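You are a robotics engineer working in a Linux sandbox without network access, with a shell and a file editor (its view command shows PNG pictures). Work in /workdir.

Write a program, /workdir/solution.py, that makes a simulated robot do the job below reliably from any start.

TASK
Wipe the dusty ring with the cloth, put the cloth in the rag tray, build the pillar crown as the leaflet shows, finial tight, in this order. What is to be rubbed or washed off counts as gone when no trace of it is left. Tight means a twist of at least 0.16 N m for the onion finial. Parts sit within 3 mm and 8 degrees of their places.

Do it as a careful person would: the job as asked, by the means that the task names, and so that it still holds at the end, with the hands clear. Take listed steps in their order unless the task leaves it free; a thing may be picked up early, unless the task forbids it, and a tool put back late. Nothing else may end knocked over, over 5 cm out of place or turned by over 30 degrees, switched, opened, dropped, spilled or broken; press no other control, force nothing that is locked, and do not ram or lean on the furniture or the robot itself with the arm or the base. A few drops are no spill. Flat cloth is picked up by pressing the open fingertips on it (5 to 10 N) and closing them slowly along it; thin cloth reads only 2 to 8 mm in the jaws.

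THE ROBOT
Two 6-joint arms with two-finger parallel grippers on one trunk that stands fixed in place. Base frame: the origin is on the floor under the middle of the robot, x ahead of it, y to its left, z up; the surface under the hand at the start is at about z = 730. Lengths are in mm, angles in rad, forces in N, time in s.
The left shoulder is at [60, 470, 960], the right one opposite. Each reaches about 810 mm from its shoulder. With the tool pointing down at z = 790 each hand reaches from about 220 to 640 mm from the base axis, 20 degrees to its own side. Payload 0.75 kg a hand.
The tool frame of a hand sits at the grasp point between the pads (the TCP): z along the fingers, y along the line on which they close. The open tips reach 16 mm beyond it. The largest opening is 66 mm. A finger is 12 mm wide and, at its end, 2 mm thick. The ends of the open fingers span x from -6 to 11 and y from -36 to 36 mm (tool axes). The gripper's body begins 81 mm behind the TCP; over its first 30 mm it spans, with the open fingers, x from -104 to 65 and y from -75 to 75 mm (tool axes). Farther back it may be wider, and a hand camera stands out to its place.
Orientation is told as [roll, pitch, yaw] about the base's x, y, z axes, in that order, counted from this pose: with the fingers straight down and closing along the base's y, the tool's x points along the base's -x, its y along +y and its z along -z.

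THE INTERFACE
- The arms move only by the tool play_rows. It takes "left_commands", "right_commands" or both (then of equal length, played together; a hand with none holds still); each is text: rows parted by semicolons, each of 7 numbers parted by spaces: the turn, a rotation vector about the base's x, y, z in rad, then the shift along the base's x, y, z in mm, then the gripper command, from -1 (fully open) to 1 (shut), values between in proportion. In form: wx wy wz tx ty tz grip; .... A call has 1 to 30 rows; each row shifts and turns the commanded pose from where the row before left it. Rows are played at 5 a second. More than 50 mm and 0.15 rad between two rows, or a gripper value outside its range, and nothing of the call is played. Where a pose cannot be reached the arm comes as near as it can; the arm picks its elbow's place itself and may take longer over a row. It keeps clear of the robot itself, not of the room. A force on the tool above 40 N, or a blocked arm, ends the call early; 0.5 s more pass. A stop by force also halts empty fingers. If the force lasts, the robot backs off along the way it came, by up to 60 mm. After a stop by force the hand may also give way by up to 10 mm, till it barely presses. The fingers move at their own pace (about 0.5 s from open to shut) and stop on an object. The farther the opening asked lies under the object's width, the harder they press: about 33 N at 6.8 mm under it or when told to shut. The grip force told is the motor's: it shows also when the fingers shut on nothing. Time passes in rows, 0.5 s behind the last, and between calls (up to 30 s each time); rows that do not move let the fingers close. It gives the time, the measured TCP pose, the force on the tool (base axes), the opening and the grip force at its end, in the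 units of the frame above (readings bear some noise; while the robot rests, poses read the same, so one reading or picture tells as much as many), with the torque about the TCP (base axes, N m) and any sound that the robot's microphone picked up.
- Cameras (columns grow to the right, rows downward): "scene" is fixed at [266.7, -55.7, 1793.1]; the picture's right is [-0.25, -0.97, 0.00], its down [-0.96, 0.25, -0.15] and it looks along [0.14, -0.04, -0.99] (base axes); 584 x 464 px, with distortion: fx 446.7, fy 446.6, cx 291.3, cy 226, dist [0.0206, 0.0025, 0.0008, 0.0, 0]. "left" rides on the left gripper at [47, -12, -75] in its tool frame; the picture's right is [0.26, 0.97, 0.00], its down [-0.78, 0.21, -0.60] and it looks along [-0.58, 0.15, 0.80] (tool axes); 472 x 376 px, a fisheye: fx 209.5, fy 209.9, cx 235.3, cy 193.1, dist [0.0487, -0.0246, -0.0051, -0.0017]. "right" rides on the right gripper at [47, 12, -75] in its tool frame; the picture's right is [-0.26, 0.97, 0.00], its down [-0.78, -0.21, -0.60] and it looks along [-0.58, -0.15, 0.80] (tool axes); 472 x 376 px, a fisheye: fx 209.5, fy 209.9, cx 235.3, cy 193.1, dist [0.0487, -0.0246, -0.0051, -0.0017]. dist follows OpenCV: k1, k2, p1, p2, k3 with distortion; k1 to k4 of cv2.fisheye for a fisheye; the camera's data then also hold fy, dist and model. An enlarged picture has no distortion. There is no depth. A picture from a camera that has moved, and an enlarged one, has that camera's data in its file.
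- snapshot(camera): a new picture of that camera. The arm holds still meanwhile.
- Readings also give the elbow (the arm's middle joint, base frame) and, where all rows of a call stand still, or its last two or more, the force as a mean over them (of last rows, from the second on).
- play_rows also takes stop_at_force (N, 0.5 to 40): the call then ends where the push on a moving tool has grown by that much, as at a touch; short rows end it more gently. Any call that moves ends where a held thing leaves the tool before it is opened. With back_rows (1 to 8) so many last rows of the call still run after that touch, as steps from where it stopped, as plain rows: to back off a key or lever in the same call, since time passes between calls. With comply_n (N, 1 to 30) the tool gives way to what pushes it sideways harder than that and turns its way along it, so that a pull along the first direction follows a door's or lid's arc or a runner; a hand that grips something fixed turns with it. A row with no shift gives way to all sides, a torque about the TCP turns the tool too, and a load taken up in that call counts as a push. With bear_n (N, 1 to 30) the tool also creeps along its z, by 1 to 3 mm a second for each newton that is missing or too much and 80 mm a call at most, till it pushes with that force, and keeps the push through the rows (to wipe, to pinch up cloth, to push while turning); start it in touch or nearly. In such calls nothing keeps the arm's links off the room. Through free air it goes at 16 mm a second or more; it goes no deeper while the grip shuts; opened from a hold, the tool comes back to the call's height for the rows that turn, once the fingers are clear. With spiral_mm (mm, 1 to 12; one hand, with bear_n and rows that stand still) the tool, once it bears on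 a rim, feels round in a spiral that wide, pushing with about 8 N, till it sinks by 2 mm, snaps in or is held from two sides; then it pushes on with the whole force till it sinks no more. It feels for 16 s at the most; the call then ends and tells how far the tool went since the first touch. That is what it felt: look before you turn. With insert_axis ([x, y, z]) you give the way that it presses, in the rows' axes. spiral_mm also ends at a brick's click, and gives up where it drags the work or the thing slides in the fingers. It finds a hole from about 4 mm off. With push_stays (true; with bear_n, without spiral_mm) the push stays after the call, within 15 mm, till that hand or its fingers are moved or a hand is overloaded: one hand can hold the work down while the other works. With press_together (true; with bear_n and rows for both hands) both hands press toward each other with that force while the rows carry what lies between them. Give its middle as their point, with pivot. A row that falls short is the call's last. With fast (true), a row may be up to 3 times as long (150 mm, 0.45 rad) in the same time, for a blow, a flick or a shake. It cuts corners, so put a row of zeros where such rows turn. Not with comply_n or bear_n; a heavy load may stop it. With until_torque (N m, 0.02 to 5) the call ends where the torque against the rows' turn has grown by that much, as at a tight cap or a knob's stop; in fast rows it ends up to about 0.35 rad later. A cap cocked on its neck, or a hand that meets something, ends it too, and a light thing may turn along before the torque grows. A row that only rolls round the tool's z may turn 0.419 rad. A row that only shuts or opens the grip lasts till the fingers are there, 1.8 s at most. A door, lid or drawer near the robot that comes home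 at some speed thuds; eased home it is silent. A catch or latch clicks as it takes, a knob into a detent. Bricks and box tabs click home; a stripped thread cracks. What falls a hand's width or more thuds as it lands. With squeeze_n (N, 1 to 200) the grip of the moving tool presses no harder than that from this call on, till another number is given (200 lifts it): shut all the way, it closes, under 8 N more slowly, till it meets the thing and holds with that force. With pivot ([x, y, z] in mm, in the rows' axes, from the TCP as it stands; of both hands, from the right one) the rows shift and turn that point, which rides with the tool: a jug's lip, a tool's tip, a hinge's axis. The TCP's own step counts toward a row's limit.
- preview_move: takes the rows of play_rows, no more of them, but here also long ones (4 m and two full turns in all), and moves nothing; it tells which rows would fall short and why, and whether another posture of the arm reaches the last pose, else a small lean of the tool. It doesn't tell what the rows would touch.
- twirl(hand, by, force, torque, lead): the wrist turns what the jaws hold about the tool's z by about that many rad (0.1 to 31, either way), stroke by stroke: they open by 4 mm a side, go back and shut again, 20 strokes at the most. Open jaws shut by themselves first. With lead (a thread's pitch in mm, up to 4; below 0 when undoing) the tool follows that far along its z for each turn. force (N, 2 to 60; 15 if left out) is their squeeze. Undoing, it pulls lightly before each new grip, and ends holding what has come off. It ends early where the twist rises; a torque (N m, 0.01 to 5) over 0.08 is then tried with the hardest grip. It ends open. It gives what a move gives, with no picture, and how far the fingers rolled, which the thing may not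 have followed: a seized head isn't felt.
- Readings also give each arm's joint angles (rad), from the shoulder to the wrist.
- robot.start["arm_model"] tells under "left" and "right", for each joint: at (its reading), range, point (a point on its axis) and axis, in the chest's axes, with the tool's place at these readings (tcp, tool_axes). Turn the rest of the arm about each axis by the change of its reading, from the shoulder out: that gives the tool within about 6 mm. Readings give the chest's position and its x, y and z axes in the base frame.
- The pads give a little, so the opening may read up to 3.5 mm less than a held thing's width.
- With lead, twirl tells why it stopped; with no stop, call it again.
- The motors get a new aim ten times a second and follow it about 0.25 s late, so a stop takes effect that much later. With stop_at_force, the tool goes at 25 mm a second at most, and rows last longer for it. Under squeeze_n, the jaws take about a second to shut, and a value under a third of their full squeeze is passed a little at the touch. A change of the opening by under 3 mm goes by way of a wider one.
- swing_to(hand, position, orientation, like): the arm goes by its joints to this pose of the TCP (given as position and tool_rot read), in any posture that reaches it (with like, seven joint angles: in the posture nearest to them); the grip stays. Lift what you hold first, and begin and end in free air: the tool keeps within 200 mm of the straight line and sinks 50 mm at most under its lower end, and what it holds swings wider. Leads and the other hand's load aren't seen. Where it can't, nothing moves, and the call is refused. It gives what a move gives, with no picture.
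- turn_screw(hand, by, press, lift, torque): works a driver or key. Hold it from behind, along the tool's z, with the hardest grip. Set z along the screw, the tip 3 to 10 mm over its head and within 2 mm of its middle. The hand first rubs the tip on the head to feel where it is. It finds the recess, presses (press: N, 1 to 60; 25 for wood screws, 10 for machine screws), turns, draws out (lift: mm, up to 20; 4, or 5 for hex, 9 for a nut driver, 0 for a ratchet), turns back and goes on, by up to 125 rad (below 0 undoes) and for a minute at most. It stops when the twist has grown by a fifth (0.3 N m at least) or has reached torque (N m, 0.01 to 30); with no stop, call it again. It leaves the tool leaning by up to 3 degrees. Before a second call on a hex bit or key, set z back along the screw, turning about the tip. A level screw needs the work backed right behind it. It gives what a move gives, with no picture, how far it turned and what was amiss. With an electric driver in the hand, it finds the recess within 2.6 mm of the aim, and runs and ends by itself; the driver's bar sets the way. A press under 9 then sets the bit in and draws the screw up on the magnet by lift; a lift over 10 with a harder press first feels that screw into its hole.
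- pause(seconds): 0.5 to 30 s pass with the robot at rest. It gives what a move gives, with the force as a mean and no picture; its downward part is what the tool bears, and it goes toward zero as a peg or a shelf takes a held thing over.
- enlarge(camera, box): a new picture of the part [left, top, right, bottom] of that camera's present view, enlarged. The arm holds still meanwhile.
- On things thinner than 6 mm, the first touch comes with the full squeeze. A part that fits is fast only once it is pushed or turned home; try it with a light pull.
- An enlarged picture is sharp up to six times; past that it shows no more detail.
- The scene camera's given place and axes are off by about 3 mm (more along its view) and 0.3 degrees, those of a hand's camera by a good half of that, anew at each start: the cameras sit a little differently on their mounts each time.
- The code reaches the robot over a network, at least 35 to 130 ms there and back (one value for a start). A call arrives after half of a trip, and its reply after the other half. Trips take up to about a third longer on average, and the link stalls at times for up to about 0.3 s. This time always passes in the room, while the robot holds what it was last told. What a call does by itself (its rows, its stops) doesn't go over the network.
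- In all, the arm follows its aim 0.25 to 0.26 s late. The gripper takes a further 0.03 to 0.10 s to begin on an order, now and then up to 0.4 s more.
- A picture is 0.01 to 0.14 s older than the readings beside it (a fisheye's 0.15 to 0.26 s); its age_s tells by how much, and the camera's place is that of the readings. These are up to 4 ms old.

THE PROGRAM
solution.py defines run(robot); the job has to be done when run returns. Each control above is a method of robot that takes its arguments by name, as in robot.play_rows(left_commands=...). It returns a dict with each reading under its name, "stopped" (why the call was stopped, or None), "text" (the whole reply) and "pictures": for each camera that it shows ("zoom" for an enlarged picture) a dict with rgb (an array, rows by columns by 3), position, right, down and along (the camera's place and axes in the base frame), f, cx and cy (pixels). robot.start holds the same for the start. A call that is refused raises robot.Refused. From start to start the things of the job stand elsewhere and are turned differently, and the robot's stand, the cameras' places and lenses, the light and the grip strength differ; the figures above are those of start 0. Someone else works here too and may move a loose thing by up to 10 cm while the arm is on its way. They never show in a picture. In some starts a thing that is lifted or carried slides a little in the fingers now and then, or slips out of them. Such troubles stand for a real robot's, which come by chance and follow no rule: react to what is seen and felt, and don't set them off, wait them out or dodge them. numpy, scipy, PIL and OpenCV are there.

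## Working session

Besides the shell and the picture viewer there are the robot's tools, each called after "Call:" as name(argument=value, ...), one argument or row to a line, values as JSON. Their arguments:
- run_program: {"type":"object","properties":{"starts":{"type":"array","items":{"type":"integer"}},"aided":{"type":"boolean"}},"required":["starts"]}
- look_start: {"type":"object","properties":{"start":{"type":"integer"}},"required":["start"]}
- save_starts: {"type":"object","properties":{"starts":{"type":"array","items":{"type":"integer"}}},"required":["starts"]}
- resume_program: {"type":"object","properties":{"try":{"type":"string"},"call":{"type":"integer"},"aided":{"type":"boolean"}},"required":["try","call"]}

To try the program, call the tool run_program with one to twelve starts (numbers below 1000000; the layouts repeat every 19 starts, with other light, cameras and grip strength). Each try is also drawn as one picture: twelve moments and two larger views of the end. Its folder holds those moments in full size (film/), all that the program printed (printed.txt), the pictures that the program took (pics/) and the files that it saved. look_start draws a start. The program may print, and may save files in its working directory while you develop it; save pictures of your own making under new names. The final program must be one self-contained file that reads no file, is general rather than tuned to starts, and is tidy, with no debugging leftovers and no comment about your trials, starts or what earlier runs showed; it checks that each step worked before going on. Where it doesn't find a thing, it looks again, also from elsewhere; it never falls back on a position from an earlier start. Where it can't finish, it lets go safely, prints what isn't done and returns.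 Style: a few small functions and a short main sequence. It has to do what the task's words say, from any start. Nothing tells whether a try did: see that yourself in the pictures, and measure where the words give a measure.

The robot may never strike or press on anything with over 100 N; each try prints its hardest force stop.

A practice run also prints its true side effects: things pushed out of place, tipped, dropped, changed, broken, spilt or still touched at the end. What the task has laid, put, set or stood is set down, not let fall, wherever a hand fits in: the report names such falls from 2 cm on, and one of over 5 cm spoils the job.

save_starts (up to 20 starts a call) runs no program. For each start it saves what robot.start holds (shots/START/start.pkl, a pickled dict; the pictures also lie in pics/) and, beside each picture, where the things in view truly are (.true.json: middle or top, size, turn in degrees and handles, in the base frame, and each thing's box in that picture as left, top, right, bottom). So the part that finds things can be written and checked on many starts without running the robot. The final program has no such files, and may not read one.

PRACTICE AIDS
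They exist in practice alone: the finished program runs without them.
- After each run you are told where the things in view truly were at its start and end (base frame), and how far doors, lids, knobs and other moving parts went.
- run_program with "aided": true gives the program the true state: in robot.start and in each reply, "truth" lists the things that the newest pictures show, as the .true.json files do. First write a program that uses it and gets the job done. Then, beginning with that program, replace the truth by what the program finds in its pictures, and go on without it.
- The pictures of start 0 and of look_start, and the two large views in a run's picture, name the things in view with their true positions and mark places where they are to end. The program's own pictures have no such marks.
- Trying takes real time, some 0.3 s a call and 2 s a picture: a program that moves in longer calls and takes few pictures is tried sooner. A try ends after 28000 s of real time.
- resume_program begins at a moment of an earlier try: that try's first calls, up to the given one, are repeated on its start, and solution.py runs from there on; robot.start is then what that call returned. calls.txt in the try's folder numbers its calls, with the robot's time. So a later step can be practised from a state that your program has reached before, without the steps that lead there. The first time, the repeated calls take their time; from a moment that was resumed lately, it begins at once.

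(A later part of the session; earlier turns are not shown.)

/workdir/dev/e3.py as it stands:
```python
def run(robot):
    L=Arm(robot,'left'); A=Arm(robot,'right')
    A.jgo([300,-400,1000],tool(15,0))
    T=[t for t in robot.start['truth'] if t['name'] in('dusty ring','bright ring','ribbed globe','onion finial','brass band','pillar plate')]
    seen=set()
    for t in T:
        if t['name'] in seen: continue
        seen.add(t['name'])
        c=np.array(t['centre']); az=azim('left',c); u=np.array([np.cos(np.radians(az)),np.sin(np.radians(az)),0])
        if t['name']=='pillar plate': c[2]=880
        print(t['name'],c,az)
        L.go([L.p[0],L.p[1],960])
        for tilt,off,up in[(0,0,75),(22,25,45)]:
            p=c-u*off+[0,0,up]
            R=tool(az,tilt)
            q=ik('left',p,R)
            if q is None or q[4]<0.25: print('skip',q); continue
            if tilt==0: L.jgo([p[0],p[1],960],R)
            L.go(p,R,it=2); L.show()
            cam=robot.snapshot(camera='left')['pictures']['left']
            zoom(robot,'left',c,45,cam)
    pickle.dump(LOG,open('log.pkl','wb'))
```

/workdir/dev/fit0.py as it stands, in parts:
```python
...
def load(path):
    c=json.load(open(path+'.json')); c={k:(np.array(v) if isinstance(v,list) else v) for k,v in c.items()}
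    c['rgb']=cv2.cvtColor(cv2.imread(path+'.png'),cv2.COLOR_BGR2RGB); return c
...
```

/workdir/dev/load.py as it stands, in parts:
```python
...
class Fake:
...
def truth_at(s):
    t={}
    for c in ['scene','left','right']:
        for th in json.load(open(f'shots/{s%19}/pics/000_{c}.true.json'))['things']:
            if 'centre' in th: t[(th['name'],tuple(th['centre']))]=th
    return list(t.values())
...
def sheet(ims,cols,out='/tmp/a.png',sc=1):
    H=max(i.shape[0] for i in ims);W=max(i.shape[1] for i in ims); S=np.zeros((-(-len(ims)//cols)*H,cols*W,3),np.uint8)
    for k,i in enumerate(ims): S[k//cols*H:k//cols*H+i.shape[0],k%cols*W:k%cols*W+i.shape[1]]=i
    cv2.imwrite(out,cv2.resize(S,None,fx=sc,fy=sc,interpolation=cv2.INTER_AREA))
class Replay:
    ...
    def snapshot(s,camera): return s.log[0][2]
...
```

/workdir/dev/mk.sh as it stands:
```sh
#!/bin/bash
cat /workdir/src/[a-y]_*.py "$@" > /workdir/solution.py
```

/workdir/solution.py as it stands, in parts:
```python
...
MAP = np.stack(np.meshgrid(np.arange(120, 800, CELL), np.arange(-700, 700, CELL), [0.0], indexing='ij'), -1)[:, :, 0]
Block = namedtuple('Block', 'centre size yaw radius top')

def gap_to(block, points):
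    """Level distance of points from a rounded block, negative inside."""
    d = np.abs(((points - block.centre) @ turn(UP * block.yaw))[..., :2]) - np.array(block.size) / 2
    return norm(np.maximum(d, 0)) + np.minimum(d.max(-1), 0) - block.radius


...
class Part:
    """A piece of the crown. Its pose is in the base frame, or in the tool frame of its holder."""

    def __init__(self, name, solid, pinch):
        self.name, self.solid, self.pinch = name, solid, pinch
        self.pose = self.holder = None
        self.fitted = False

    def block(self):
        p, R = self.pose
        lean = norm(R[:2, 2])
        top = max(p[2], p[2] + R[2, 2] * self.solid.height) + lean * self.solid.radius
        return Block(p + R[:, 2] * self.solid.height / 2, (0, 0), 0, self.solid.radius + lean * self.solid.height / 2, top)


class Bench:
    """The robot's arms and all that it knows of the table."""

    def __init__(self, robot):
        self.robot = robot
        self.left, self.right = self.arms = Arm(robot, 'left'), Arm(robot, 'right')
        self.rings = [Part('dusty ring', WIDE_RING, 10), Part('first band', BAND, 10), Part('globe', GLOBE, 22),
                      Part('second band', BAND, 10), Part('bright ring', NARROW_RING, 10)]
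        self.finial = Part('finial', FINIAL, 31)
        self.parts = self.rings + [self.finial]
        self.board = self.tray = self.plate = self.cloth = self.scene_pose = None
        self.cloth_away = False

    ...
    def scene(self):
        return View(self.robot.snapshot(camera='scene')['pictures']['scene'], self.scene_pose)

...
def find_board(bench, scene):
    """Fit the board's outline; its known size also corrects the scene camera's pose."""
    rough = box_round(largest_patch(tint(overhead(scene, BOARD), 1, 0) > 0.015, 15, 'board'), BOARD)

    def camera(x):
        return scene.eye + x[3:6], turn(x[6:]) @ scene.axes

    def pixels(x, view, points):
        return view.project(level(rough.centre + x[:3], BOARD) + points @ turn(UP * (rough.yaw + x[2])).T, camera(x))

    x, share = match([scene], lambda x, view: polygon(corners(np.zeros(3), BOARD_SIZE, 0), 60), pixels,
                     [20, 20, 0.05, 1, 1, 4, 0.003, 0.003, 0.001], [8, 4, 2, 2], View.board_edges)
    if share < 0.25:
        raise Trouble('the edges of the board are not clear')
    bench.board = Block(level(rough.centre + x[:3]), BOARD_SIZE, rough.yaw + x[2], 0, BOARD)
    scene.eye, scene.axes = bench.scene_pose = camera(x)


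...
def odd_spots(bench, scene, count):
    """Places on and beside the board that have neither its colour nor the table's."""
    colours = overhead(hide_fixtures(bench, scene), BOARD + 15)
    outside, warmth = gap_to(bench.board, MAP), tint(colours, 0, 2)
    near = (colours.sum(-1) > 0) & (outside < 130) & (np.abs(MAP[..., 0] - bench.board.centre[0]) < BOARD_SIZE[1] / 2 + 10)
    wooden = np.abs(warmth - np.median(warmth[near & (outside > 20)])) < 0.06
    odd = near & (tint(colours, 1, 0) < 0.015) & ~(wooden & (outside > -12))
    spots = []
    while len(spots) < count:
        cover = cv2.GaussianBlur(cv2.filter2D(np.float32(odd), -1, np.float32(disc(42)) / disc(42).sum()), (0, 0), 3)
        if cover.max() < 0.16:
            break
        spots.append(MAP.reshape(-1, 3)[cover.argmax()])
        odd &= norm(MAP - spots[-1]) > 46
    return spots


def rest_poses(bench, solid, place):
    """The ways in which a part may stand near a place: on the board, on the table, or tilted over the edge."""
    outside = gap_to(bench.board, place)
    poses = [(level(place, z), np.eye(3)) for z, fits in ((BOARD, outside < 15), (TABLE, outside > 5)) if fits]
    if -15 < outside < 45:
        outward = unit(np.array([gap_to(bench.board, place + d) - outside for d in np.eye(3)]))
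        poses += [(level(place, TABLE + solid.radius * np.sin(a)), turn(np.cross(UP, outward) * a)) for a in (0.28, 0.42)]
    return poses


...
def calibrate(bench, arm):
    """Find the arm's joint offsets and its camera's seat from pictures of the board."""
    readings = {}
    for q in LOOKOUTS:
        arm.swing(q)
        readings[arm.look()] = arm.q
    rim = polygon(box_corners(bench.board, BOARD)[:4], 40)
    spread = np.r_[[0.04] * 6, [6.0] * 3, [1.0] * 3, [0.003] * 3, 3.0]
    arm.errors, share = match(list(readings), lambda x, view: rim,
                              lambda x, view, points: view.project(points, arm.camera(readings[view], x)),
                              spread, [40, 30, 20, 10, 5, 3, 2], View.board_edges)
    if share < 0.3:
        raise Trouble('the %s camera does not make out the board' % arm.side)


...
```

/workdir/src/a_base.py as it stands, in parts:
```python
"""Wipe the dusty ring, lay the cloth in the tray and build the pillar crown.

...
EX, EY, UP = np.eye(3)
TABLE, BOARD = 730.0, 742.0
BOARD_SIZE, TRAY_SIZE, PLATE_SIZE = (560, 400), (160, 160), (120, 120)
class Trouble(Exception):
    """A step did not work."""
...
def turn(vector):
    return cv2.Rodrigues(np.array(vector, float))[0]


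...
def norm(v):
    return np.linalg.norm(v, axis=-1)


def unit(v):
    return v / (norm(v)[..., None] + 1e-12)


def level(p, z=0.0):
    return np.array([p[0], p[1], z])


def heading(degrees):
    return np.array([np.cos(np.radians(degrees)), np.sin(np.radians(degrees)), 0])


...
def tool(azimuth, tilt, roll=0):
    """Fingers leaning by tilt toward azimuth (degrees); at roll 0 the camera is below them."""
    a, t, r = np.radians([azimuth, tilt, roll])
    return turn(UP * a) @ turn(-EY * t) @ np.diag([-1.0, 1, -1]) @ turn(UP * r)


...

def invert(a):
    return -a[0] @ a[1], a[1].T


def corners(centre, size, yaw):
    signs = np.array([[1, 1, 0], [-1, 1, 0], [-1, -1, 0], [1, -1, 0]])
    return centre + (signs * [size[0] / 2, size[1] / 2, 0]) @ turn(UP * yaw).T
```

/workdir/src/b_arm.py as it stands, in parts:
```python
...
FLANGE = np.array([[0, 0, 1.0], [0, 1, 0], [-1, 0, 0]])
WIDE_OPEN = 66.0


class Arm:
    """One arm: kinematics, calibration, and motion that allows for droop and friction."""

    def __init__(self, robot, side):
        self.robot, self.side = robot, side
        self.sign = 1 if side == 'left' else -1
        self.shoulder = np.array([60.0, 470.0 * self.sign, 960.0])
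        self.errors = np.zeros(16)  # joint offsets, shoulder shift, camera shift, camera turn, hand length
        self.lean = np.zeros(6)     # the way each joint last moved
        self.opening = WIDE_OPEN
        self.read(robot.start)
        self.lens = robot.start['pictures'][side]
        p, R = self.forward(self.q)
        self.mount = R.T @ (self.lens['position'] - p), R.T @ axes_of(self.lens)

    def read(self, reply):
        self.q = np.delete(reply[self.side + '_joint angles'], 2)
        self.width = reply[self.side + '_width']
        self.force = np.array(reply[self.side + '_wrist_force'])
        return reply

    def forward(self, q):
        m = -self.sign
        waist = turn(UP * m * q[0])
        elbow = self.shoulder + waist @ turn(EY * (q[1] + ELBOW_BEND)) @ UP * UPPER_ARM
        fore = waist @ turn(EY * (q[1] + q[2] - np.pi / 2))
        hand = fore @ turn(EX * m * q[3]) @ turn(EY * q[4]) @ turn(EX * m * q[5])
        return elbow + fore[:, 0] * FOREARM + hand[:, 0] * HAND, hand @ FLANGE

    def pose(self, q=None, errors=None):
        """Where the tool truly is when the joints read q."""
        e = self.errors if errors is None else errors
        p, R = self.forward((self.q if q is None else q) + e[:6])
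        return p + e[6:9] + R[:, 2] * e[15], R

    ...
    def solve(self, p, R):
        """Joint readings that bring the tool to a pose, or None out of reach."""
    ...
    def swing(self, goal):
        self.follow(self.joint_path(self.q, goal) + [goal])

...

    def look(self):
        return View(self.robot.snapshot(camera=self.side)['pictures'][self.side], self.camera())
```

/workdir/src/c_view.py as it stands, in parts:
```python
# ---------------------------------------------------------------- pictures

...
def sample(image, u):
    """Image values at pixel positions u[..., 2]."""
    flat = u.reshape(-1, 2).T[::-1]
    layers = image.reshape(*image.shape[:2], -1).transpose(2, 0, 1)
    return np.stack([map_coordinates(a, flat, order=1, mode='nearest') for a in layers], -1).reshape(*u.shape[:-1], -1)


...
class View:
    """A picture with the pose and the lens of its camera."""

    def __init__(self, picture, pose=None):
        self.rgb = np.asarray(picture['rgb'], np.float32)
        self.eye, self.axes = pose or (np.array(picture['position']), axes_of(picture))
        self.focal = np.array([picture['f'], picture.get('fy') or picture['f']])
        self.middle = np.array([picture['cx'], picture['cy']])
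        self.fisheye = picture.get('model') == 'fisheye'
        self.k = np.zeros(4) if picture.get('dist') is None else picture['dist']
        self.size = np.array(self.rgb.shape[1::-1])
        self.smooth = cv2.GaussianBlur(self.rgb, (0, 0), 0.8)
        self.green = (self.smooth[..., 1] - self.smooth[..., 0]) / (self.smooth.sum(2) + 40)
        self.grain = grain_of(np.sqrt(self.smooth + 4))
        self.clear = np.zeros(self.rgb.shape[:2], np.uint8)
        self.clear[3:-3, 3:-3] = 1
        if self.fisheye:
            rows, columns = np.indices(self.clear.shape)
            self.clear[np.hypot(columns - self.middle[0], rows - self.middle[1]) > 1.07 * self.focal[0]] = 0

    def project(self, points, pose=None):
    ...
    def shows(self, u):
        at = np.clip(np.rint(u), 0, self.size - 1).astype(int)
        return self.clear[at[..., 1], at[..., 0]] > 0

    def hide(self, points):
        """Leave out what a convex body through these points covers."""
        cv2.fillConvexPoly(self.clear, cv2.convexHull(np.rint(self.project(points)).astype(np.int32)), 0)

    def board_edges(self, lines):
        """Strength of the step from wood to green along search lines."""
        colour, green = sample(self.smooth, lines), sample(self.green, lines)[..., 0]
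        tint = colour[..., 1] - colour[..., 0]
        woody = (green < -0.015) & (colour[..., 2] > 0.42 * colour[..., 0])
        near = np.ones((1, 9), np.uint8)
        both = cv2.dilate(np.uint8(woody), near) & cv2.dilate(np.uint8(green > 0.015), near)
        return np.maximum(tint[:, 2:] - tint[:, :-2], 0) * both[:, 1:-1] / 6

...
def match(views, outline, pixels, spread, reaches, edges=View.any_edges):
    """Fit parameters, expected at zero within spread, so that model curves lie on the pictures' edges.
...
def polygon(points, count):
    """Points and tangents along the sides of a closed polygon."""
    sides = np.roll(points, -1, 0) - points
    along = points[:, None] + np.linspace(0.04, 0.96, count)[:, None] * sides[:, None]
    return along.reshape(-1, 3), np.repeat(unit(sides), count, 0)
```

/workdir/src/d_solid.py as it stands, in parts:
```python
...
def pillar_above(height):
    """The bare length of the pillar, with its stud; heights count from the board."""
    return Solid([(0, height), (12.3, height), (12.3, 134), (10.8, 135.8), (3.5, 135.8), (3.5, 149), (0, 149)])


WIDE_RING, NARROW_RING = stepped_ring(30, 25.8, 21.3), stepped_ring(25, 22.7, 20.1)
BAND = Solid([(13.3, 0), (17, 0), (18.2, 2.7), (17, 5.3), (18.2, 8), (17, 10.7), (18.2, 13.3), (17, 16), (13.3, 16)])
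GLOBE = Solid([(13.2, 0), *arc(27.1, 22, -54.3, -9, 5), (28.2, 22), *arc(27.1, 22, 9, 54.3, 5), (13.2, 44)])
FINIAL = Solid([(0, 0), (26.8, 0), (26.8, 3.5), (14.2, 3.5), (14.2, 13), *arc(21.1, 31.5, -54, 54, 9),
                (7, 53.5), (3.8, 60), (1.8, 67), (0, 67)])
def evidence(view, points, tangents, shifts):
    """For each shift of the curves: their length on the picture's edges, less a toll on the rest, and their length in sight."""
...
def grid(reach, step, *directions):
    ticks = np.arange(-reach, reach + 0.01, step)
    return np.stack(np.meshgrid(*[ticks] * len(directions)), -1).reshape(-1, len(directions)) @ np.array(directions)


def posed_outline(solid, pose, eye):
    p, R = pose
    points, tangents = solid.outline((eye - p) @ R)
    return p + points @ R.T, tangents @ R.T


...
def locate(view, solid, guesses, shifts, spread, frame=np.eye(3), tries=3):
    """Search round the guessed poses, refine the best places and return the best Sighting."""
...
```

```bash
cd /workdir; python3 - <<'E'
f='src/b_arm.py'; s=open(f).read()
s=s.replace('''WIDE_OPEN = 66.0

''','''WIDE_OPEN = 66.0
PINCH = np.array([3.5, 0, 10])  # the point between the pads, in tool axes, where a part is held
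FINGER = np.array([(-1.3, 16), (8.6, 16), (21, -38), (30, -50), (22, -73), (-22, -73), (-28, -53)])


def cuboid(*spans):
    """Points at most 25 mm apart that fill a box."""
    return np.stack(np.meshgrid(*[np.linspace(a, b, int((b - a) / 25) + 2) for a, b in spans]), -1).reshape(-1, 3)


PALM = [cuboid((-37, 32), (-77, 77), (-113, -73)), cuboid((-118, -66), (-25, 25), (-142, -93)),
        cuboid((42, 66), (-25, 25), (-97, -73)), cuboid((-42, 30), (-30, 30), (-235, -113))]


def fingers(opening):
    """Points on the edges of both fingers, in tool axes."""
    x, z = np.linspace(FINGER, np.roll(FINGER, -1, 0), 6, endpoint=False).reshape(-1, 2).T
    half = np.r_[np.c_[x, opening / 2 + 0.13 * (16 - z), z], np.c_[x, opening / 2 + 2 + 0.39 * (16 - z), z]]
    return [half, half * [1, -1, 1]]

''')
old=s[s.index("    def look(self):"):]
s=s.replace(old,'''    def look(self):
        view = View(self.robot.snapshot(camera=self.side)['pictures'][self.side], self.camera(), self.side)
        for points in fingers(self.width):
            view.hide(place_points(self.pose(), points), 2)
        return view

''')
open(f,'w').write(s)
f='src/a_base.py'; s=open(f).read()
s=s.replace('''def invert(a):''','''def place_points(pose, points):
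    return pose[0] + points @ pose[1].T


def invert(a):''')
open(f,'w').write(s)
f='src/c_view.py'; s=open(f).read()
s=s.replace('''    def __init__(self, picture, pose=None):
''','''    def __init__(self, picture, pose=None, camera='scene'):
        self.camera, self.covers = camera, []
''')
old=s[s.index("    def hide(self"):s.index("    def board_edges")]
s=s.replace(old,'''    def hide(self, points, margin=0):
        """Leave out what a convex body through these points covers."""
        hull = cv2.convexHull(np.rint(np.clip(self.project(points), -9999, 9999)).astype(np.int32))
        cv2.fillConvexPoly(self.clear, hull, 0)
        cv2.polylines(self.clear, [hull], True, 0, 2 * margin + 1)
        self.covers.append(points)

    def enlarge(self, robot, place, radius):
        """A new, closer view of what lies within radius of a place."""
        u = self.project(place + grid(radius, radius, EX, EY))
        box = np.r_[np.maximum(u.min(0), 0), np.minimum(u.max(0), self.size - 1)]
        picture = robot.enlarge(camera=self.camera, box=[int(v) for v in box])['pictures']['zoom']
        view = View(picture, (self.eye, self.axes), self.camera)
        for points in self.covers:
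            view.hide(points, 3)
        return view

    def exposure(self):
        """How bright the board looks."""
        green = self.smooth[self.green > 0.015]
        return np.median(green.sum(-1)) if len(green) > 100 else 300.0

''')
open(f,'w').write(s)
E
cat > src/e_survey.py <<'E'
# ---------------------------------------------------------------- the bench and what is on it

PARK = np.array([-0.7, -0.3, 2.0, 0, 1.4, 0])
LOOKOUTS = np.array([[0.15, -0.4, 2.28, 0.86, 0.74, 1.74], [0.59, -0.22, 2.06, 0.0, 1.13, 0.24],
                     [0.23, 0.42, 1.43, 0.91, 1.7, -0.19], [0.69, 0.36, 1.26, 0.0, 1.49, -2.1],
                     [1.3, 0.38, 1.42, -1.09, 1.3, -1.07]])
CELL = 2.5
MAP = np.stack(np.meshgrid(np.arange(120, 800, CELL), np.arange(-700, 700, CELL), [0.0], indexing='ij'), -1)[:, :, 0]
Block = namedtuple('Block', 'centre size yaw radius top')


def gap_to(block, points):
    """Level distance of points from a rounded block, negative inside."""
    d = np.abs(((points - block.centre) @ turn(UP * block.yaw))[..., :2]) - np.array(block.size) / 2
    return norm(np.maximum(d, 0)) + np.minimum(d.max(-1), 0) - block.radius


def box_corners(block, bottom):
    flat = corners(level(block.centre), np.add(block.size, 2 * block.radius), block.yaw)
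    return np.vstack([flat + UP * bottom, flat + UP * block.top])


class Part:
    """A piece of the crown. Its pose is in the base frame, or in the tool frame of its holder."""

    def __init__(self, name, solid, pinch):
        self.name, self.solid, self.pinch = name, solid, pinch
        self.pose = self.holder = None
        self.fitted = False

    def block(self):
        p, R = self.pose
        lean = norm(R[:2, 2])
        top = max(p[2], p[2] + R[2, 2] * self.solid.height) + lean * self.solid.radius
        return Block(p + R[:, 2] * self.solid.height / 2, (0, 0), 0, self.solid.radius + lean * self.solid.height / 2, top)


class Bench:
    """The robot's arms and all that it knows of the table."""

    def __init__(self, robot):
        self.robot = robot
        self.left, self.right = self.arms = Arm(robot, 'left'), Arm(robot, 'right')
        self.rings = [Part('dusty ring', WIDE_RING, 10), Part('first band', BAND, 10), Part('globe', GLOBE, 22),
                      Part('second band', BAND, 10), Part('bright ring', NARROW_RING, 10)]
        self.finial = Part('finial', FINIAL, 31)
        self.parts = self.rings + [self.finial]
        self.board = self.tray = self.plate = self.cloth = self.scene_pose = None
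        self.wiped = self.cloth_taken = False

    def loose(self):
        return [part for part in self.parts if not part.fitted and not part.holder]

    def stack_height(self):
        return 10 + sum(part.solid.height for part in self.rings if part.fitted)

    def column(self):
        """The pillar, and what sits on it."""
        pillar = Block(self.plate.centre, (0, 0), 0, 12.5, BOARD + 149)
        return [pillar] + [part.block() for part in self.parts if part.fitted]

    def zoom(self, views, place, radius):
        place = level(place, BOARD + 15)
        view = min(views, key=lambda v: norm(level(v.eye - place)) + 1000 * (not v.shows(v.project(place))))
        return view.enlarge(self.robot, place, radius)


def overhead(views, z):
    """The map of the table in the colours of the nearest view that shows each place at height z; black if none does."""
    colours, nearest = np.zeros(MAP.shape), np.full(MAP.shape[:2], np.inf)
    for view in views:
        u, distance = view.project(MAP + UP * z), norm(MAP - level(view.eye))
        better = view.shows(u) & (distance < nearest)
        colours[better], nearest[better] = sample(view.smooth, u[better]) * 300 / view.exposure(), distance[better]
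    return colours


def tint(colours, a, b):
    return (colours[..., a] - colours[..., b]) / (colours.sum(-1) + 40)


def disc(diameter):
    return cv2.getStructuringElement(cv2.MORPH_ELLIPSE, (int(diameter / CELL) | 1,) * 2)


def best_cover(votes, size, yaws, top):
    """The mean vote under the best placed rectangle of that size on the map, and the rectangle."""
    around, found = grid(norm(size) // (2 * CELL) * CELL, CELL, EY, EX), []
    for yaw in np.radians(yaws):
        inside = np.float32(gap_to(Block(np.zeros(3), size, yaw, 0, top), around) < 0).reshape(int(len(around) ** 0.5), -1)
        cover = cv2.filter2D(np.float32(votes), -1, inside / inside.sum(), borderType=cv2.BORDER_CONSTANT)
        cover = cv2.GaussianBlur(cover, (0, 0), 2)
        found.append((cover.max(), Block(MAP.reshape(-1, 3)[cover.argmax()], size, yaw, 0, top)))
    return max(found, key=lambda f: f[0])


def find_board(bench, scene):
    """Fit the board's outline; its known size also corrects the scene camera's pose."""
    colours = overhead([scene], BOARD)
    rough = best_cover(1.0 * (tint(colours, 1, 0) > 0.015) - (tint(colours, 0, 1) > 0.04), BOARD_SIZE, range(70, 111, 2), BOARD)[1]

    def camera(x):
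        return scene.eye + x[3:6], turn(x[6:]) @ scene.axes

    def pixels(x, view, points):
        return view.project(level(rough.centre + x[:3], BOARD) + points @ turn(UP * (rough.yaw + x[2])).T, camera(x))

    x, share = match([scene], lambda x, view: polygon(corners(np.zeros(3), BOARD_SIZE, 0), 60), pixels,
                     [20, 20, 0.05, 1, 1, 4, 0.003, 0.003, 0.001], [12, 8, 4, 2, 2], View.board_edges)
    if share > 0.25:
        bench.board = Block(level(rough.centre + x[:3]), BOARD_SIZE, rough.yaw + x[2], 0, BOARD)
        bench.scene_pose = camera(x)


def find_tray(bench, views):
    share, tray = best_cover(tint(overhead(views, BOARD + 20), 1, 2) > 0.14, TRAY_SIZE, range(0, 90, 2), BOARD + 25)
    return tray if share > 0.6 else None


def find_cloth(bench, views):
    colours = overhead(views, TABLE + 15)
    outside = gap_to(bench.board, MAP)
    near = (outside > 0) & (outside < 350) & (np.abs(MAP[..., 0] - bench.board.centre[0]) < BOARD_SIZE[1] / 2 + 20)
    wood = np.median(colours[near & (colours.sum(-1) > 150) & (outside < 200)], 0)
    pale = np.uint8(near & (colours[..., 2] > 1.3 * wood[2]) & (colours[..., 0] > 0.9 * wood[0]))
    pale = cv2.morphologyEx(cv2.morphologyEx(pale, cv2.MORPH_CLOSE, disc(25)), cv2.MORPH_OPEN, disc(30))
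    labels = cv2.connectedComponents(pale)[1]
    patch = MAP[labels == 1 + np.bincount(labels.ravel(), minlength=2)[1:].argmax()]
    if len(patch) * CELL ** 2 < 8000:
        return None
    _, size, degrees = cv2.minAreaRect(np.float32(patch[:, :2]))
    return Block(patch.mean(0), size, np.radians(degrees), 0, TABLE + 40)


def find_plate(bench, views):
    colours = overhead(views, BOARD + 10)
    grey = (tint(colours, 1, 0) < 0.015) & (tint(colours, 0, 2) < 0.11) & (colours.sum(-1) > 0) & (gap_to(bench.board, MAP) < 0)
    rough = best_cover(grey, PLATE_SIZE, range(0, 90, 10), BOARD + 10)[1].centre
    view, shifts = bench.zoom(views, rough, 115), grid(30, 1.5, EX, EY)

    def rim(yaw):
        return polygon(corners(level(rough, BOARD + 9), np.subtract(PLATE_SIZE, 2), yaw), 16)

    pillar = posed_outline(pillar_above(bench.stack_height()), (level(rough, BOARD), np.eye(3)), view.eye)
    yaws = np.radians(np.arange(0, 90, 2))
    scores = np.array([evidence(view, *rim(yaw), shifts)[0] for yaw in yaws]) + evidence(view, *pillar, shifts)[0]
    yaw, shift = np.unravel_index(scores.argmax(), scores.shape)
    DEBUG('plate', scores.max())
    return Block(rough + shifts[shift], PLATE_SIZE, yaws[yaw], 0, BOARD + 10) if scores.max() > 12 else None


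def odd_spots(bench, views, count):
    """Places on and beside the board that have neither its colour nor the table's."""
    colours = overhead(views, BOARD + 15)
    outside, warmth = gap_to(bench.board, MAP), tint(colours, 0, 2)
    near = (colours.sum(-1) > 0) & (outside < 130) & (np.abs(MAP[..., 0] - bench.board.centre[0]) < BOARD_SIZE[1] / 2 + 10)
    wooden = np.abs(warmth - np.median(warmth[near & (outside > 20)])) < 0.06
    odd, spots = near & (tint(colours, 1, 0) < 0.015) & ~(wooden & (outside > -12)), []
    while len(spots) < count:
        cover = cv2.GaussianBlur(cv2.filter2D(np.float32(odd), -1, np.float32(disc(42)) / disc(42).sum()), (0, 0), 3)
        if cover.max() < 0.16:
            break
        spots.append(MAP.reshape(-1, 3)[cover.argmax()])
        odd &= norm(MAP - spots[-1]) > 46
    return spots


def rest_poses(bench, solid, place):
    """The ways in which a part may stand near a place: on the board, on the table, or tilted over the edge."""
    outside = gap_to(bench.board, place)
    poses = [(level(place, z), np.eye(3)) for z, fits in ((BOARD, outside < 15), (TABLE, outside > 5)) if fits]
    if -15 < outside < 45:
        outward = unit(np.array([gap_to(bench.board, place + d) - outside for d in np.eye(3)]))
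        poses += [(level(place, TABLE + solid.radius * np.sin(a)), turn(np.cross(UP, outward) * a)) for a in (0.28, 0.42)]
    return poses


def finish_of(view, pose):
    """What the part at a pose seems to be covered with: brass, dust or bare steel."""
    colours = sample(view.smooth, view.project(place_points(pose, np.array([heading(a) * 16 + UP * 18 for a in range(0, 360, 15)]))))
    DEBUG('finish', np.median(tint(colours, 0, 2)), np.median(colours.sum(1)) / view.exposure())
    if np.median(tint(colours, 0, 2)) > 0.17:
        return 'brass'
    return 'dust' if np.median(colours.sum(1)) > 1.35 * view.exposure() else 'steel'


def find_parts(bench, views, parts):
    """Tell parts apart by fitting each one's shape at each odd spot."""
    finishes = {BAND: 'brass', WIDE_RING: 'steel' if bench.wiped else 'dust'}
    sightings, merits = [], []
    for spot in odd_spots(bench, views, len(parts) + 3):
        view = bench.zoom(views, spot, 85)
        fits = {solid: locate(view, solid, rest_poses(bench, solid, spot), grid(24, 1.2, EX, EY), [2, 2, 1, 0.03, 0.03, 0.03], tries=2)
                for solid in {part.solid for part in parts}}
        finish = finish_of(view, max(fits.values(), key=lambda fit: fit.quality).pose)
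        sightings.append(fits)
        merits.append([fits[part.solid].quality - 0.12 * (finish != finishes.get(part.solid, 'steel')) for part in parts])
        DEBUG('spot', spot, merits[-1])
    if merits:
        for i, j in zip(*linear_sum_assignment(np.maximum(merits, 0.2), maximize=True)):
            if merits[i][j] > 0.25:
                parts[j].pose = sightings[i][parts[j].solid].pose


def calibrate(bench, arm):
    """Find the arm's joint offsets and its camera's seat from pictures of the board."""
    readings = {}
    for q in [*LOOKOUTS, overview(arm)]:
        arm.swing(q)
        readings[arm.look()] = arm.q
    rim = polygon(box_corners(bench.board, BOARD)[:4], 40)
    spread = np.r_[[0.04] * 6, [6.0] * 3, [1.0] * 3, [0.003] * 3, 3.0]
    arm.errors, share = match(list(readings), lambda x, view: rim,
                              lambda x, view, points: view.project(points, arm.camera(readings[view], x)),
                              spread, [40, 30, 20, 10, 5, 3, 2], View.board_edges)
    DEBUG('cal', share, arm.errors)
    if share < 0.3:
        raise Trouble('the %s camera does not make out the board' % arm.side)


def overview(arm, x=370, y=190):
    """A posture from which the hand's camera sees its side of the table."""
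    return arm.solve(np.array([x, y * arm.sign, 1080]), tool(0, 8))


def viewpoints(bench):
    """Views of the whole table, from one place after another."""
    for spot in ((370, 190), None, (400, 330), (320, 130)):
        for arm in bench.arms:
            arm.swing(overview(arm, *spot) if spot else PARK)
        if spot:
            yield [arm.look() for arm in bench.arms]
        else:
            yield [View(bench.robot.snapshot(camera='scene')['pictures']['scene'], bench.scene_pose)]


def survey(bench):
    """Find everything on the table anew."""
    bench.tray = bench.plate = bench.cloth = None
    for part in bench.loose():
        part.pose = None
    for views in viewpoints(bench):
        bench.tray = bench.tray or find_tray(bench, views)
        bench.plate = bench.plate or find_plate(bench, views)
        bench.cloth = None if bench.cloth_taken else bench.cloth or find_cloth(bench, views)
        if not (bench.tray and bench.plate and (bench.cloth or bench.cloth_taken)):
            continue
        known = [bench.tray._replace(radius=4), bench.plate._replace(radius=3), *bench.column()]
        known += [part.block() for part in bench.loose() if part.pose] + ([bench.cloth._replace(radius=5)] if bench.cloth else [])
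        for view in views:
            for block in known:
                view.hide(box_corners(block, BOARD))
        missing = [part for part in bench.loose() if not part.pose]
        if missing:
            find_parts(bench, views, missing)
        if all(part.pose for part in bench.loose()):
            return
    raise Trouble('not everything on the table is in sight')

E
cat > dev/z3.py <<'E'
import pickle
LOG=[]
def DEBUG(*a): LOG.append(a)
class Rec:
    def __init__(s,r): s.r=r; s.start=r.start; s.log=[]
    def __getattr__(s,n):
        def f(**k):
            o=getattr(s.r,n)(**k)
            s.log.append((n,k,o))
            return o
        return f
def run(robot):
    robot=Rec(robot); b=Bench(robot)
    try:
        find_board(b,View(robot.start['pictures']['scene']))
        for a in b.arms: calibrate(b,a)
        survey(b)
    except Exception as e: print(repr(e))
    finally: pickle.dump((robot.start,robot.log),open('rec.pkl','wb'))
E
python3 - <<'E'
exec(open('/workdir/dev/load.py').read())
b=Bench(Fake(0))
for a in b.arms:
    for sp in ((370, 190), (400, 330), (320, 130)): print(overview(a,*sp))
    for q in LOOKOUTS: print(a.forward(q)[0])
E
```

```text
[ 0.78  0.13  1.34 -0.1   1.57  0.78]
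[ 0.42 -0.06  1.58 -0.06  1.49  0.42]
[ 0.97  0.18  1.27 -0.12  1.6   0.96]
[ 378.92  318.59 1039.79]
[322.89 293.98 989.27]
[ 420.87  224.93 1017.  ]
[ 420.76  172.25 1005.24]
[ 355.71   42.6  1049.35]
[ 0.78  0.13  1.34 -0.1   1.57  0.78]
[ 0.42 -0.06  1.58 -0.06  1.49  0.42]
[ 0.97  0.18  1.27 -0.12  1.6   0.96]
[ 378.92 -318.59 1039.79]
[ 322.89 -293.98  989.27]
[ 420.87 -224.93 1017.  ]
[ 420.76 -172.25 1005.24]
[ 355.71  -42.6  1049.35]
```

```bash
cd /workdir; python3 - <<'E'
f='src/e_survey.py'; s=open(f).read()
s=s.replace("""    for q in [*LOOKOUTS, overview(arm)]:
        arm.swing(q)
        readings[arm.look()] = arm.q
""","""    for q in [*LOOKOUTS, overview(arm)]:
        arm.swing(q)
        readings[arm.look()] = arm.q
    arm.swing(PARK)
""")
open(f,'w').write(s)
E
sed -i 's/        for a in b.arms: calibrate(b,a)/        b.right.swing(PARK)\n        for a in b.arms: calibrate(b,a)/' dev/z3.py
cat >> dev/load.py <<'E'
class Replay2:
    """replays a full call log; enlarge returns the nearest recorded box of that camera"""
    def __init__(s,d):
        s.start,s.log=pickle.load(open(d+'/rec.pkl','rb')); s.seq=[l for l in s.log if l[0]!='enlarge']
    def enlarge(s,camera,box): return min((l for l in s.log if l[0]=='enlarge' and l[1]['camera']==camera),key=lambda l:np.abs(np.subtract(l[1]['box'],box)).sum())[2]
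    def __getattr__(s,n):
        def f(**k):
            if not s.seq: raise Trouble('log ended')
            l=s.seq.pop(0); assert l[0]==n,(l[0],n); return l[2]
        return f
E
dev/mk.sh dev/z3.py; python3 -c "exec(open('solution.py').read())"
```

```text
(no output)
```

Call:
run_program(
  starts=[190,192,193,197,205,320],
  aided=true,
)

```text
start 190: the program ran to its end; ended at 93 s after 41 calls; force stops 0; side effects: none; picture: runs/024_start190/film.png
truly, at the start (base frame, mm): cloth middle [552.0, -411.0, 741.0]; dusty ring middle [403.0, 56.0, 754.0], turned -9.0 degrees; rag tray top [383.0, -180.0, 746.0], turned -90.0 degrees; pillar plate middle [568.0, 40.0, 816.0], turned -23.0 degrees; brass band middle [362.0, -63.0, 750.0], turned -113.0 degrees; ribbed globe middle [467.0, 287.0, 764.0], turned -10.0 degrees; brass band middle [330.0, 9.0, 750.0], turned 115.0 degrees; bright ring middle [565.0, 178.0, 754.0], turned 52.0 degrees; onion finial middle [582.0, -251.0, 775.0], turned 90.0 degrees; rag tray middle [383.0, -180.0, 754.0], turned -90.0 degrees; green job board middle [463.0, 10.0, 736.0], turned -90.0 degrees
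truly, at the end (base frame, mm): cloth middle [552.0, -411.0, 741.0]; dusty ring middle [403.0, 56.0, 754.0], turned -9.0 degrees; rag tray top [383.0, -180.0, 746.0], turned -90.0 degrees; pillar plate middle [568.0, 40.0, 816.0], turned -23.0 degrees; brass band middle [362.0, -63.0, 750.0], turned -113.0 degrees; ribbed globe middle [467.0, 287.0, 764.0], turned -10.0 degrees; brass band middle [330.0, 9.0, 750.0], turned 115.0 degrees; bright ring middle [565.0, 178.0, 754.0], turned 52.0 degrees; onion finial middle [582.0, -251.0, 775.0], turned 90.0 degrees; rag tray middle [383.0, -180.0, 754.0], turned -90.0 degrees; green job board middle [463.0, 10.0, 736.0], turned -90.0 degrees

start 192: the program ran to its end; ended at 92 s after 40 calls; force stops 0; side effects: none; picture: runs/024_start192/film.png
truly, at the start (base frame, mm): cloth middle [502.0, -261.0, 741.0]; dusty ring middle [395.0, 283.0, 754.0], turned 12.0 degrees; rag tray top [333.0, -30.0, 746.0], turned -90.0 degrees; pillar plate middle [525.0, 112.0, 816.0], turned 100.0 degrees; brass band middle [383.0, 99.0, 750.0], turned 84.0 degrees; ribbed globe middle [345.0, 380.0, 764.0], turned 90.0 degrees; brass band middle [484.0, 214.0, 750.0], turned -87.0 degrees; bright ring middle [448.0, 449.0, 751.0], turned 141.0 degrees; onion finial middle [481.0, -30.0, 775.0], turned 111.0 degrees; rag tray middle [333.0, -30.0, 754.0], turned -90.0 degrees; green job board middle [413.0, 160.0, 736.0], turned -90.0 degrees
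truly, at the end (base frame, mm): cloth middle [502.0, -261.0, 741.0]; dusty ring middle [395.0, 283.0, 754.0], turned 12.0 degrees; rag tray top [333.0, -30.0, 746.0], turned -90.0 degrees; pillar plate middle [525.0, 112.0, 816.0], turned 100.0 degrees; brass band middle [383.0, 99.0, 750.0], turned 84.0 degrees; ribbed globe middle [345.0, 380.0, 764.0], turned 90.0 degrees; brass band middle [484.0, 214.0, 750.0], turned -87.0 degrees; bright ring middle [448.0, 449.0, 751.0], turned 141.0 degrees; onion finial middle [481.0, -30.0, 775.0], turned 111.0 degrees; green job board middle [413.0, 160.0, 736.0], turned -90.0 degrees; rag tray middle [333.0, -30.0, 754.0], turned -90.0 degrees

start 193: the program ran to its end; ended at 86 s after 39 calls; force stops 0; side effects: none; picture: runs/024_start193/film.png
truly, at the start (base frame, mm): cloth middle [552.0, -411.0, 741.0]; dusty ring middle [417.0, -51.0, 754.0], turned -76.0 degrees; rag tray top [383.0, -180.0, 746.0], turned -90.0 degrees; pillar plate middle [598.0, -131.0, 816.0], turned 94.0 degrees; brass band middle [313.0, 121.0, 750.0], turned 9.0 degrees; ribbed globe middle [578.0, 172.0, 764.0], turned -170.0 degrees; brass band middle [446.0, 130.0, 750.0], turned 90.0 degrees; bright ring middle [625.0, 90.0, 754.0], turned 78.0 degrees; onion finial middle [532.0, -245.0, 775.0], turned -16.0 degrees; rag tray middle [383.0, -180.0, 754.0], turned -90.0 degrees; green job board middle [463.0, 10.0, 736.0], turned -90.0 degrees
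truly, at the end (base frame, mm): cloth middle [552.0, -411.0, 741.0]; dusty ring middle [417.0, -51.0, 754.0], turned -76.0 degrees; rag tray top [383.0, -180.0, 746.0], turned -90.0 degrees; pillar plate middle [598.0, -131.0, 816.0], turned 94.0 degrees; brass band middle [313.0, 121.0, 750.0], turned 9.0 degrees; ribbed globe middle [578.0, 172.0, 764.0], turned -170.0 degrees; brass band middle [446.0, 130.0, 750.0], turned 90.0 degrees; bright ring middle [625.0, 90.0, 754.0], turned 78.0 degrees; onion finial middle [532.0, -245.0, 775.0], turned -16.0 degrees; rag tray middle [383.0, -180.0, 754.0], turned -90.0 degrees; green job board middle [463.0, 10.0, 736.0], turned -90.0 degrees

start 197: the program ran to its end; ended at 94 s after 41 calls; force stops 0; side effects: none; picture: runs/024_start197/film.png
truly, at the start (base frame, mm): cloth middle [552.0, -411.0, 741.0]; dusty ring middle [436.0, 12.0, 754.0], turned 29.0 degrees; rag tray top [383.0, -180.0, 746.0], turned -90.0 degrees; pillar plate middle [554.0, -110.0, 816.0], turned -98.0 degrees; brass band middle [348.0, 161.0, 750.0], turned 152.0 degrees; ribbed globe middle [611.0, 95.0, 764.0], turned -55.0 degrees; brass band middle [457.0, 119.0, 750.0], turned 143.0 degrees; bright ring middle [546.0, 224.0, 754.0], turned -122.0 degrees; onion finial middle [349.0, -46.0, 775.0], turned 5.0 degrees; green job board middle [463.0, 10.0, 736.0], turned -90.0 degrees; rag tray middle [383.0, -180.0, 754.0], turned -90.0 degrees
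truly, at the end (base frame, mm): cloth middle [552.0, -411.0, 741.0]; dusty ring middle [436.0, 12.0, 754.0], turned 29.0 degrees; rag tray top [383.0, -180.0, 746.0], turned -90.0 degrees; pillar plate middle [554.0, -110.0, 816.0], turned -98.0 degrees; brass band middle [348.0, 161.0, 750.0], turned 152.0 degrees; ribbed globe middle [611.0, 95.0, 764.0], turned -55.0 degrees; brass band middle [457.0, 119.0, 750.0], turned 143.0 degrees; bright ring middle [546.0, 224.0, 754.0], turned -122.0 degrees; onion finial middle [349.0, -46.0, 775.0], turned 5.0 degrees; rag tray middle [383.0, -180.0, 754.0], turned -90.0 degrees; green job board middle [463.0, 10.0, 736.0], turned -90.0 degrees

start 205: the program ran to its end; ended at 110 s after 48 calls; force stops 0; side effects: none; picture: runs/024_start205/film.png
truly, at the start (base frame, mm): cloth middle [552.0, -311.0, 741.0]; dusty ring middle [392.0, 95.0, 754.0], turned 81.0 degrees; rag tray top [383.0, -80.0, 746.0], turned -90.0 degrees; pillar plate middle [580.0, 73.0, 816.0], turned -154.0 degrees; brass band middle [300.0, 145.0, 750.0], turned 117.0 degrees; ribbed globe middle [576.0, 292.0, 764.0], turned -103.0 degrees; brass band middle [477.0, 200.0, 750.0], turned -23.0 degrees; bright ring middle [339.0, 273.0, 754.0], turned 116.0 degrees; onion finial middle [598.0, -187.0, 771.0], turned -48.0 degrees; rag tray middle [383.0, -80.0, 754.0], turned -90.0 degrees; green job board middle [463.0, 110.0, 736.0], turned -90.0 degrees
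truly, at the end (base frame, mm): cloth middle [552.0, -311.0, 741.0]; dusty ring middle [392.0, 95.0, 754.0], turned 81.0 degrees; rag tray top [383.0, -80.0, 746.0], turned -90.0 degrees; pillar plate middle [580.0, 73.0, 816.0], turned -154.0 degrees; brass band middle [300.0, 145.0, 750.0], turned 117.0 degrees; ribbed globe middle [576.0, 292.0, 764.0], turned -103.0 degrees; brass band middle [477.0, 200.0, 750.0], turned -23.0 degrees; bright ring middle [339.0, 273.0, 754.0], turned 116.0 degrees; onion finial middle [598.0, -187.0, 771.0], turned -48.0 degrees

start 320: the program ran to its end; ended at 93 s after 41 calls; force stops 0; side effects: none; picture: runs/024_start320/film.png
truly, at the start (base frame, mm): cloth middle [552.0, -411.0, 741.0]; dusty ring middle [318.0, 177.0, 754.0], turned 170.0 degrees; rag tray top [383.0, -180.0, 746.0], turned -90.0 degrees; pillar plate middle [553.0, -20.0, 816.0], turned -90.0 degrees; brass band middle [524.0, 147.0, 750.0], turned -19.0 degrees; ribbed globe middle [526.0, 220.0, 764.0], turned 87.0 degrees; brass band middle [399.0, 170.0, 750.0], turned -153.0 degrees; bright ring middle [436.0, -33.0, 754.0], turned 77.0 degrees; onion finial middle [542.0, -133.0, 775.0], turned -77.0 degrees; rag tray middle [383.0, -180.0, 754.0], turned -90.0 degrees; green job board middle [463.0, 10.0, 736.0], turned -90.0 degrees
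truly, at the end (base frame, mm): cloth middle [552.0, -411.0, 741.0]; dusty ring middle [318.0, 177.0, 754.0], turned 170.0 degrees; rag tray top [383.0, -180.0, 746.0], turned -90.0 degrees; pillar plate middle [553.0, -20.0, 816.0], turned -90.0 degrees; brass band middle [524.0, 147.0, 750.0], turned -19.0 degrees; ribbed globe middle [526.0, 220.0, 764.0], turned 87.0 degrees; brass band middle [399.0, 170.0, 750.0], turned -153.0 degrees; bright ring middle [436.0, -33.0, 754.0], turned 77.0 degrees; onion finial middle [542.0, -133.0, 775.0], turned -77.0 degrees; rag tray middle [383.0, -180.0, 754.0], turned -90.0 degrees; green job board middle [463.0, 10.0, 736.0], turned -90.0 degrees
```

```bash
cd /workdir; cat > /tmp/t.py <<'E'
exec(open('/workdir/dev/load.py').read())
import time
LOG=[]
def DEBUG(*a): LOG.append(a)
_o=odd_spots; ims=[]
def odd_spots(b,views,n):
    r=_o(b,views,n)
    im=np.clip(overhead(views,757)[...,::-1],0,255).astype(np.uint8); im=cv2.resize(im,None,fx=1.5,fy=1.5,interpolation=cv2.INTER_CUBIC)
    px=lambda p:(int((p[1]+700)/2.5*1.5),int((p[0]-120)/2.5*1.5))
    for i,p in enumerate(r): cv2.putText(im,str(i),px(p),0,0.5,(255,0,255),1)
    ims.append(im); return r
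for d in sorted(glob.glob(sys.argv[1])):
    s=int(d.split('start')[1]); rb=Replay2(d); b=Bench(rb); LOG.clear()
    find_board(b,View(rb.start['pictures']['scene'])); b.right.swing(PARK)
    for a in b.arms: calibrate(b,a)
    t0=time.time(); T=truth_at(s); e=[]
    try: survey(b)
    except Trouble as x: print(s,x); continue
    for p in b.parts:
        c=[t['centre'] for t in T if p.name.split()[-1] in t['name'] and (p.name.split()[0] in t['name'] or 'ring' not in p.name)]
        e.append(min(norm((p.block().centre-x)[:2]) for x in c) if p.pose else -1)
    for n,x in(('plate',b.plate),('tray',b.tray),('cloth',b.cloth)): e.append(min(norm((x.centre-t['centre'])[:2]) for t in T if n in t['name']))
    print(s,np.round(e),round(time.time()-t0,1),[round(l[1],2) for l in LOG if l[0] in('cal','plate')])
    for f,l in zip([l for l in LOG if l[0]=='finish'],[l for l in LOG if l[0]=='spot']):
        t=min(T,key=lambda t:norm((l[1]-t['centre'])[:2]))
        print('   ',t['name'][:12].ljust(12),round(norm((l[1]-t['centre'])[:2])),np.round(l[2],2),np.round(f[1:],2))
sheet(ims,2)
E
python3 /tmp/t.py 'runs/024_*'
```

```text
190 [ 4.  6.  3.  3.  4.  6.  4.  5. 34.] 16.8 [np.float32(0.76), np.float32(0.81), np.float64(30.49)]
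    onion finial 6 [-0.02 -0.08  0.13 -0.08  0.08  0.3 ] [0.02 1.27]
    ribbed globe 11 [-0.01  0.15  0.31  0.15  0.13  0.11] [0.05 0.81]
    dusty ring   6 [0.59 0.2  0.23 0.2  0.41 0.33] [0.04 1.65]
    brass band   7 [-0.06  0.58 -0.03  0.58  0.1  -0.06] [0.27 0.99]
    brass band   4 [-0.09  0.57 -0.09  0.57  0.05 -0.11] [0.3  1.17]
    bright ring  9 [0.12 0.18 0.15 0.18 0.49 0.23] [0.03 0.77]
    onion finial 105 [-0.01 -0.11 -0.28 -0.11 -0.11 -0.18] [0.03 2.33]
    pillar plate 101 [-0.24 -0.27 -0.25 -0.27 -0.36 -0.38] [0.15 1.71]
    rag tray     81 [-0.22  0.   -0.23  0.   -0.12 -0.12] [0.29 1.52]
192 [ 6.  5.  5.  5.  7.  3.  5. 20. 18.] 15.9 [np.float32(0.76), np.float32(0.93), np.float64(43.19)]
    ribbed globe 13 [0.11 0.16 0.43 0.16 0.22 0.31] [0.06 0.82]
    onion finial 5 [ 0.02 -0.02  0.15 -0.02  0.12  0.45] [0.03 1.08]
    dusty ring   3 [0.57 0.18 0.28 0.18 0.4  0.32] [0.06 1.72]
    bright ring  4 [0.03 0.11 0.09 0.11 0.33 0.08] [0.05 1.14]
    brass band   4 [-0.11  0.57 -0.13  0.57  0.04 -0.08] [0.28 0.84]
    brass band   1 [-0.09  0.49 -0.11  0.49  0.   -0.14] [0.31 0.42]
    rag tray     87 [0.1  0.14 0.12 0.14 0.09 0.12] [0.3  1.95]
    bright ring  158 [-0.06 -0.15 -0.35 -0.15 -0.14 -0.21] [0.15 1.58]
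193 [ 4.  3.  4.  2.  5.  3.  4.  4. 24.] 12.3 [np.float32(0.72), np.float32(0.8), np.float64(42.73)]
    ribbed globe 12 [0.01 0.07 0.39 0.07 0.12 0.11] [0.04 0.97]
    onion finial 3 [ 0.01 -0.07  0.12 -0.07  0.12  0.42] [0.05 1.23]
    dusty ring   11 [0.59 0.24 0.28 0.24 0.42 0.3 ] [0.04 1.67]
    brass band   3 [-0.11  0.52 -0.13  0.52  0.02 -0.14] [0.29 0.55]
    bright ring  12 [0.09 0.08 0.21 0.08 0.36 0.07] [0.02 0.83]
    brass band   2 [-0.12  0.58 -0.07  0.58  0.06 -0.07] [0.22 1.81]
    ribbed globe 91 [-0.18 -0.25 -0.21 -0.25 -0.28 -0.28] [0.13 1.71]
197 [ 8.  7.  8.  7.  8.  4.  4.  4. 33.] 19.0 [np.float32(0.82), np.float32(0.86), np.float64(34.46)]
    onion finial 4 [ 0.07 -0.1   0.18 -0.1   0.15  0.49] [0.05 0.91]
    dusty ring   1 [0.57 0.2  0.31 0.2  0.38 0.22] [0.04 1.65]
    ribbed globe 23 [-0.04 -0.    0.37 -0.    0.04  0.08] [0.05 0.76]
    brass band   5 [-0.12  0.59 -0.07  0.59  0.05 -0.05] [0.26 1.27]
    brass band   7 [-0.1   0.5  -0.11  0.5   0.01 -0.13] [0.29 0.55]
    bright ring  4 [0.14 0.2  0.17 0.2  0.48 0.27] [0.02 0.74]
    bright ring  127 [ 0.02 -0.14 -0.17 -0.14 -0.08 -0.2 ] [0.03 2.02]
    ribbed globe 116 [ 0.07 -0.16 -0.23 -0.16 -0.07 -0.22] [0.03 2.18]
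    brass band   120 [-0.28 -0.28 -0.11 -0.28 -0.17 -0.12] [0.07 0.92]
205 [ 5.  7.  7.  3.  7.  6.  6.  8. 16.] 22.1 [np.float32(0.7), np.float32(0.81), np.float64(37.77)]
    onion finial 15 [-0.07 -0.05  0.18 -0.05  0.09  0.39] [0.01 1.14]
    ribbed globe 12 [0.04 0.05 0.35 0.05 0.14 0.13] [0.02 0.91]
    dusty ring   10 [0.57 0.17 0.31 0.17 0.4  0.33] [0.02 1.7 ]
    pillar plate 116 [-0.05 -0.11 -0.22 -0.11 -0.15 -0.15] [0.01 2.41]
    ribbed globe 84 [-0.01 -0.03 -0.14 -0.03 -0.13 -0.14] [0.01 1.84]
    ribbed globe 106 [ 0.04 -0.12 -0.17 -0.12 -0.08 -0.12] [0.01 1.87]
    pillar plate 82 [-0.13 -0.08 -0.05 -0.08  0.02  0.  ] [0.01 1.22]
    brass band   5 [-0.1   0.48 -0.14  0.48  0.01 -0.12] [0.27 0.42]
    bright ring  7 [0.17 0.36 0.19 0.36 0.47 0.41] [0.   1.16]
    brass band   2 [0.54] [0.27 0.74]
    ribbed globe 124 [-0.12] [0.04 2.13]
    ribbed globe 87 [-0.12] [0.04 1.76]
    pillar plate 83 [-0.05] [0.02 0.96]
320 [ 3.  4.  5.  5.  3.  3.  4.  3. 29.] 18.9 [np.float32(0.84), np.float32(0.85), np.float64(22.42)]
    ribbed globe 8 [0.05 0.13 0.39 0.13 0.14 0.12] [0.05 0.81]
    onion finial 6 [-0.   -0.03  0.11 -0.03  0.13  0.44] [0.   1.13]
    dusty ring   4 [0.54 0.24 0.41 0.24 0.28 0.26] [0.05 1.79]
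    brass band   5 [-0.09  0.5  -0.04  0.5   0.01 -0.14] [0.28 0.42]
    brass band   3 [-0.1   0.59 -0.1   0.59  0.09 -0.07] [0.3  0.88]
    bright ring  6 [0.14 0.2  0.17 0.2  0.48 0.27] [0.   0.76]
    rag tray     136 [-0.27 -0.23 -0.05 -0.23 -0.17 -0.05] [0.06 1.03]
    brass band   131 [-0.05 -0.13 -0.22 -0.13 -0.19 -0.21] [0.04 1.79]
    ribbed globe 122 [-0.27 -0.25 -0.13 -0.25 -0.16 -0.2 ] [0.01 1.03]
```

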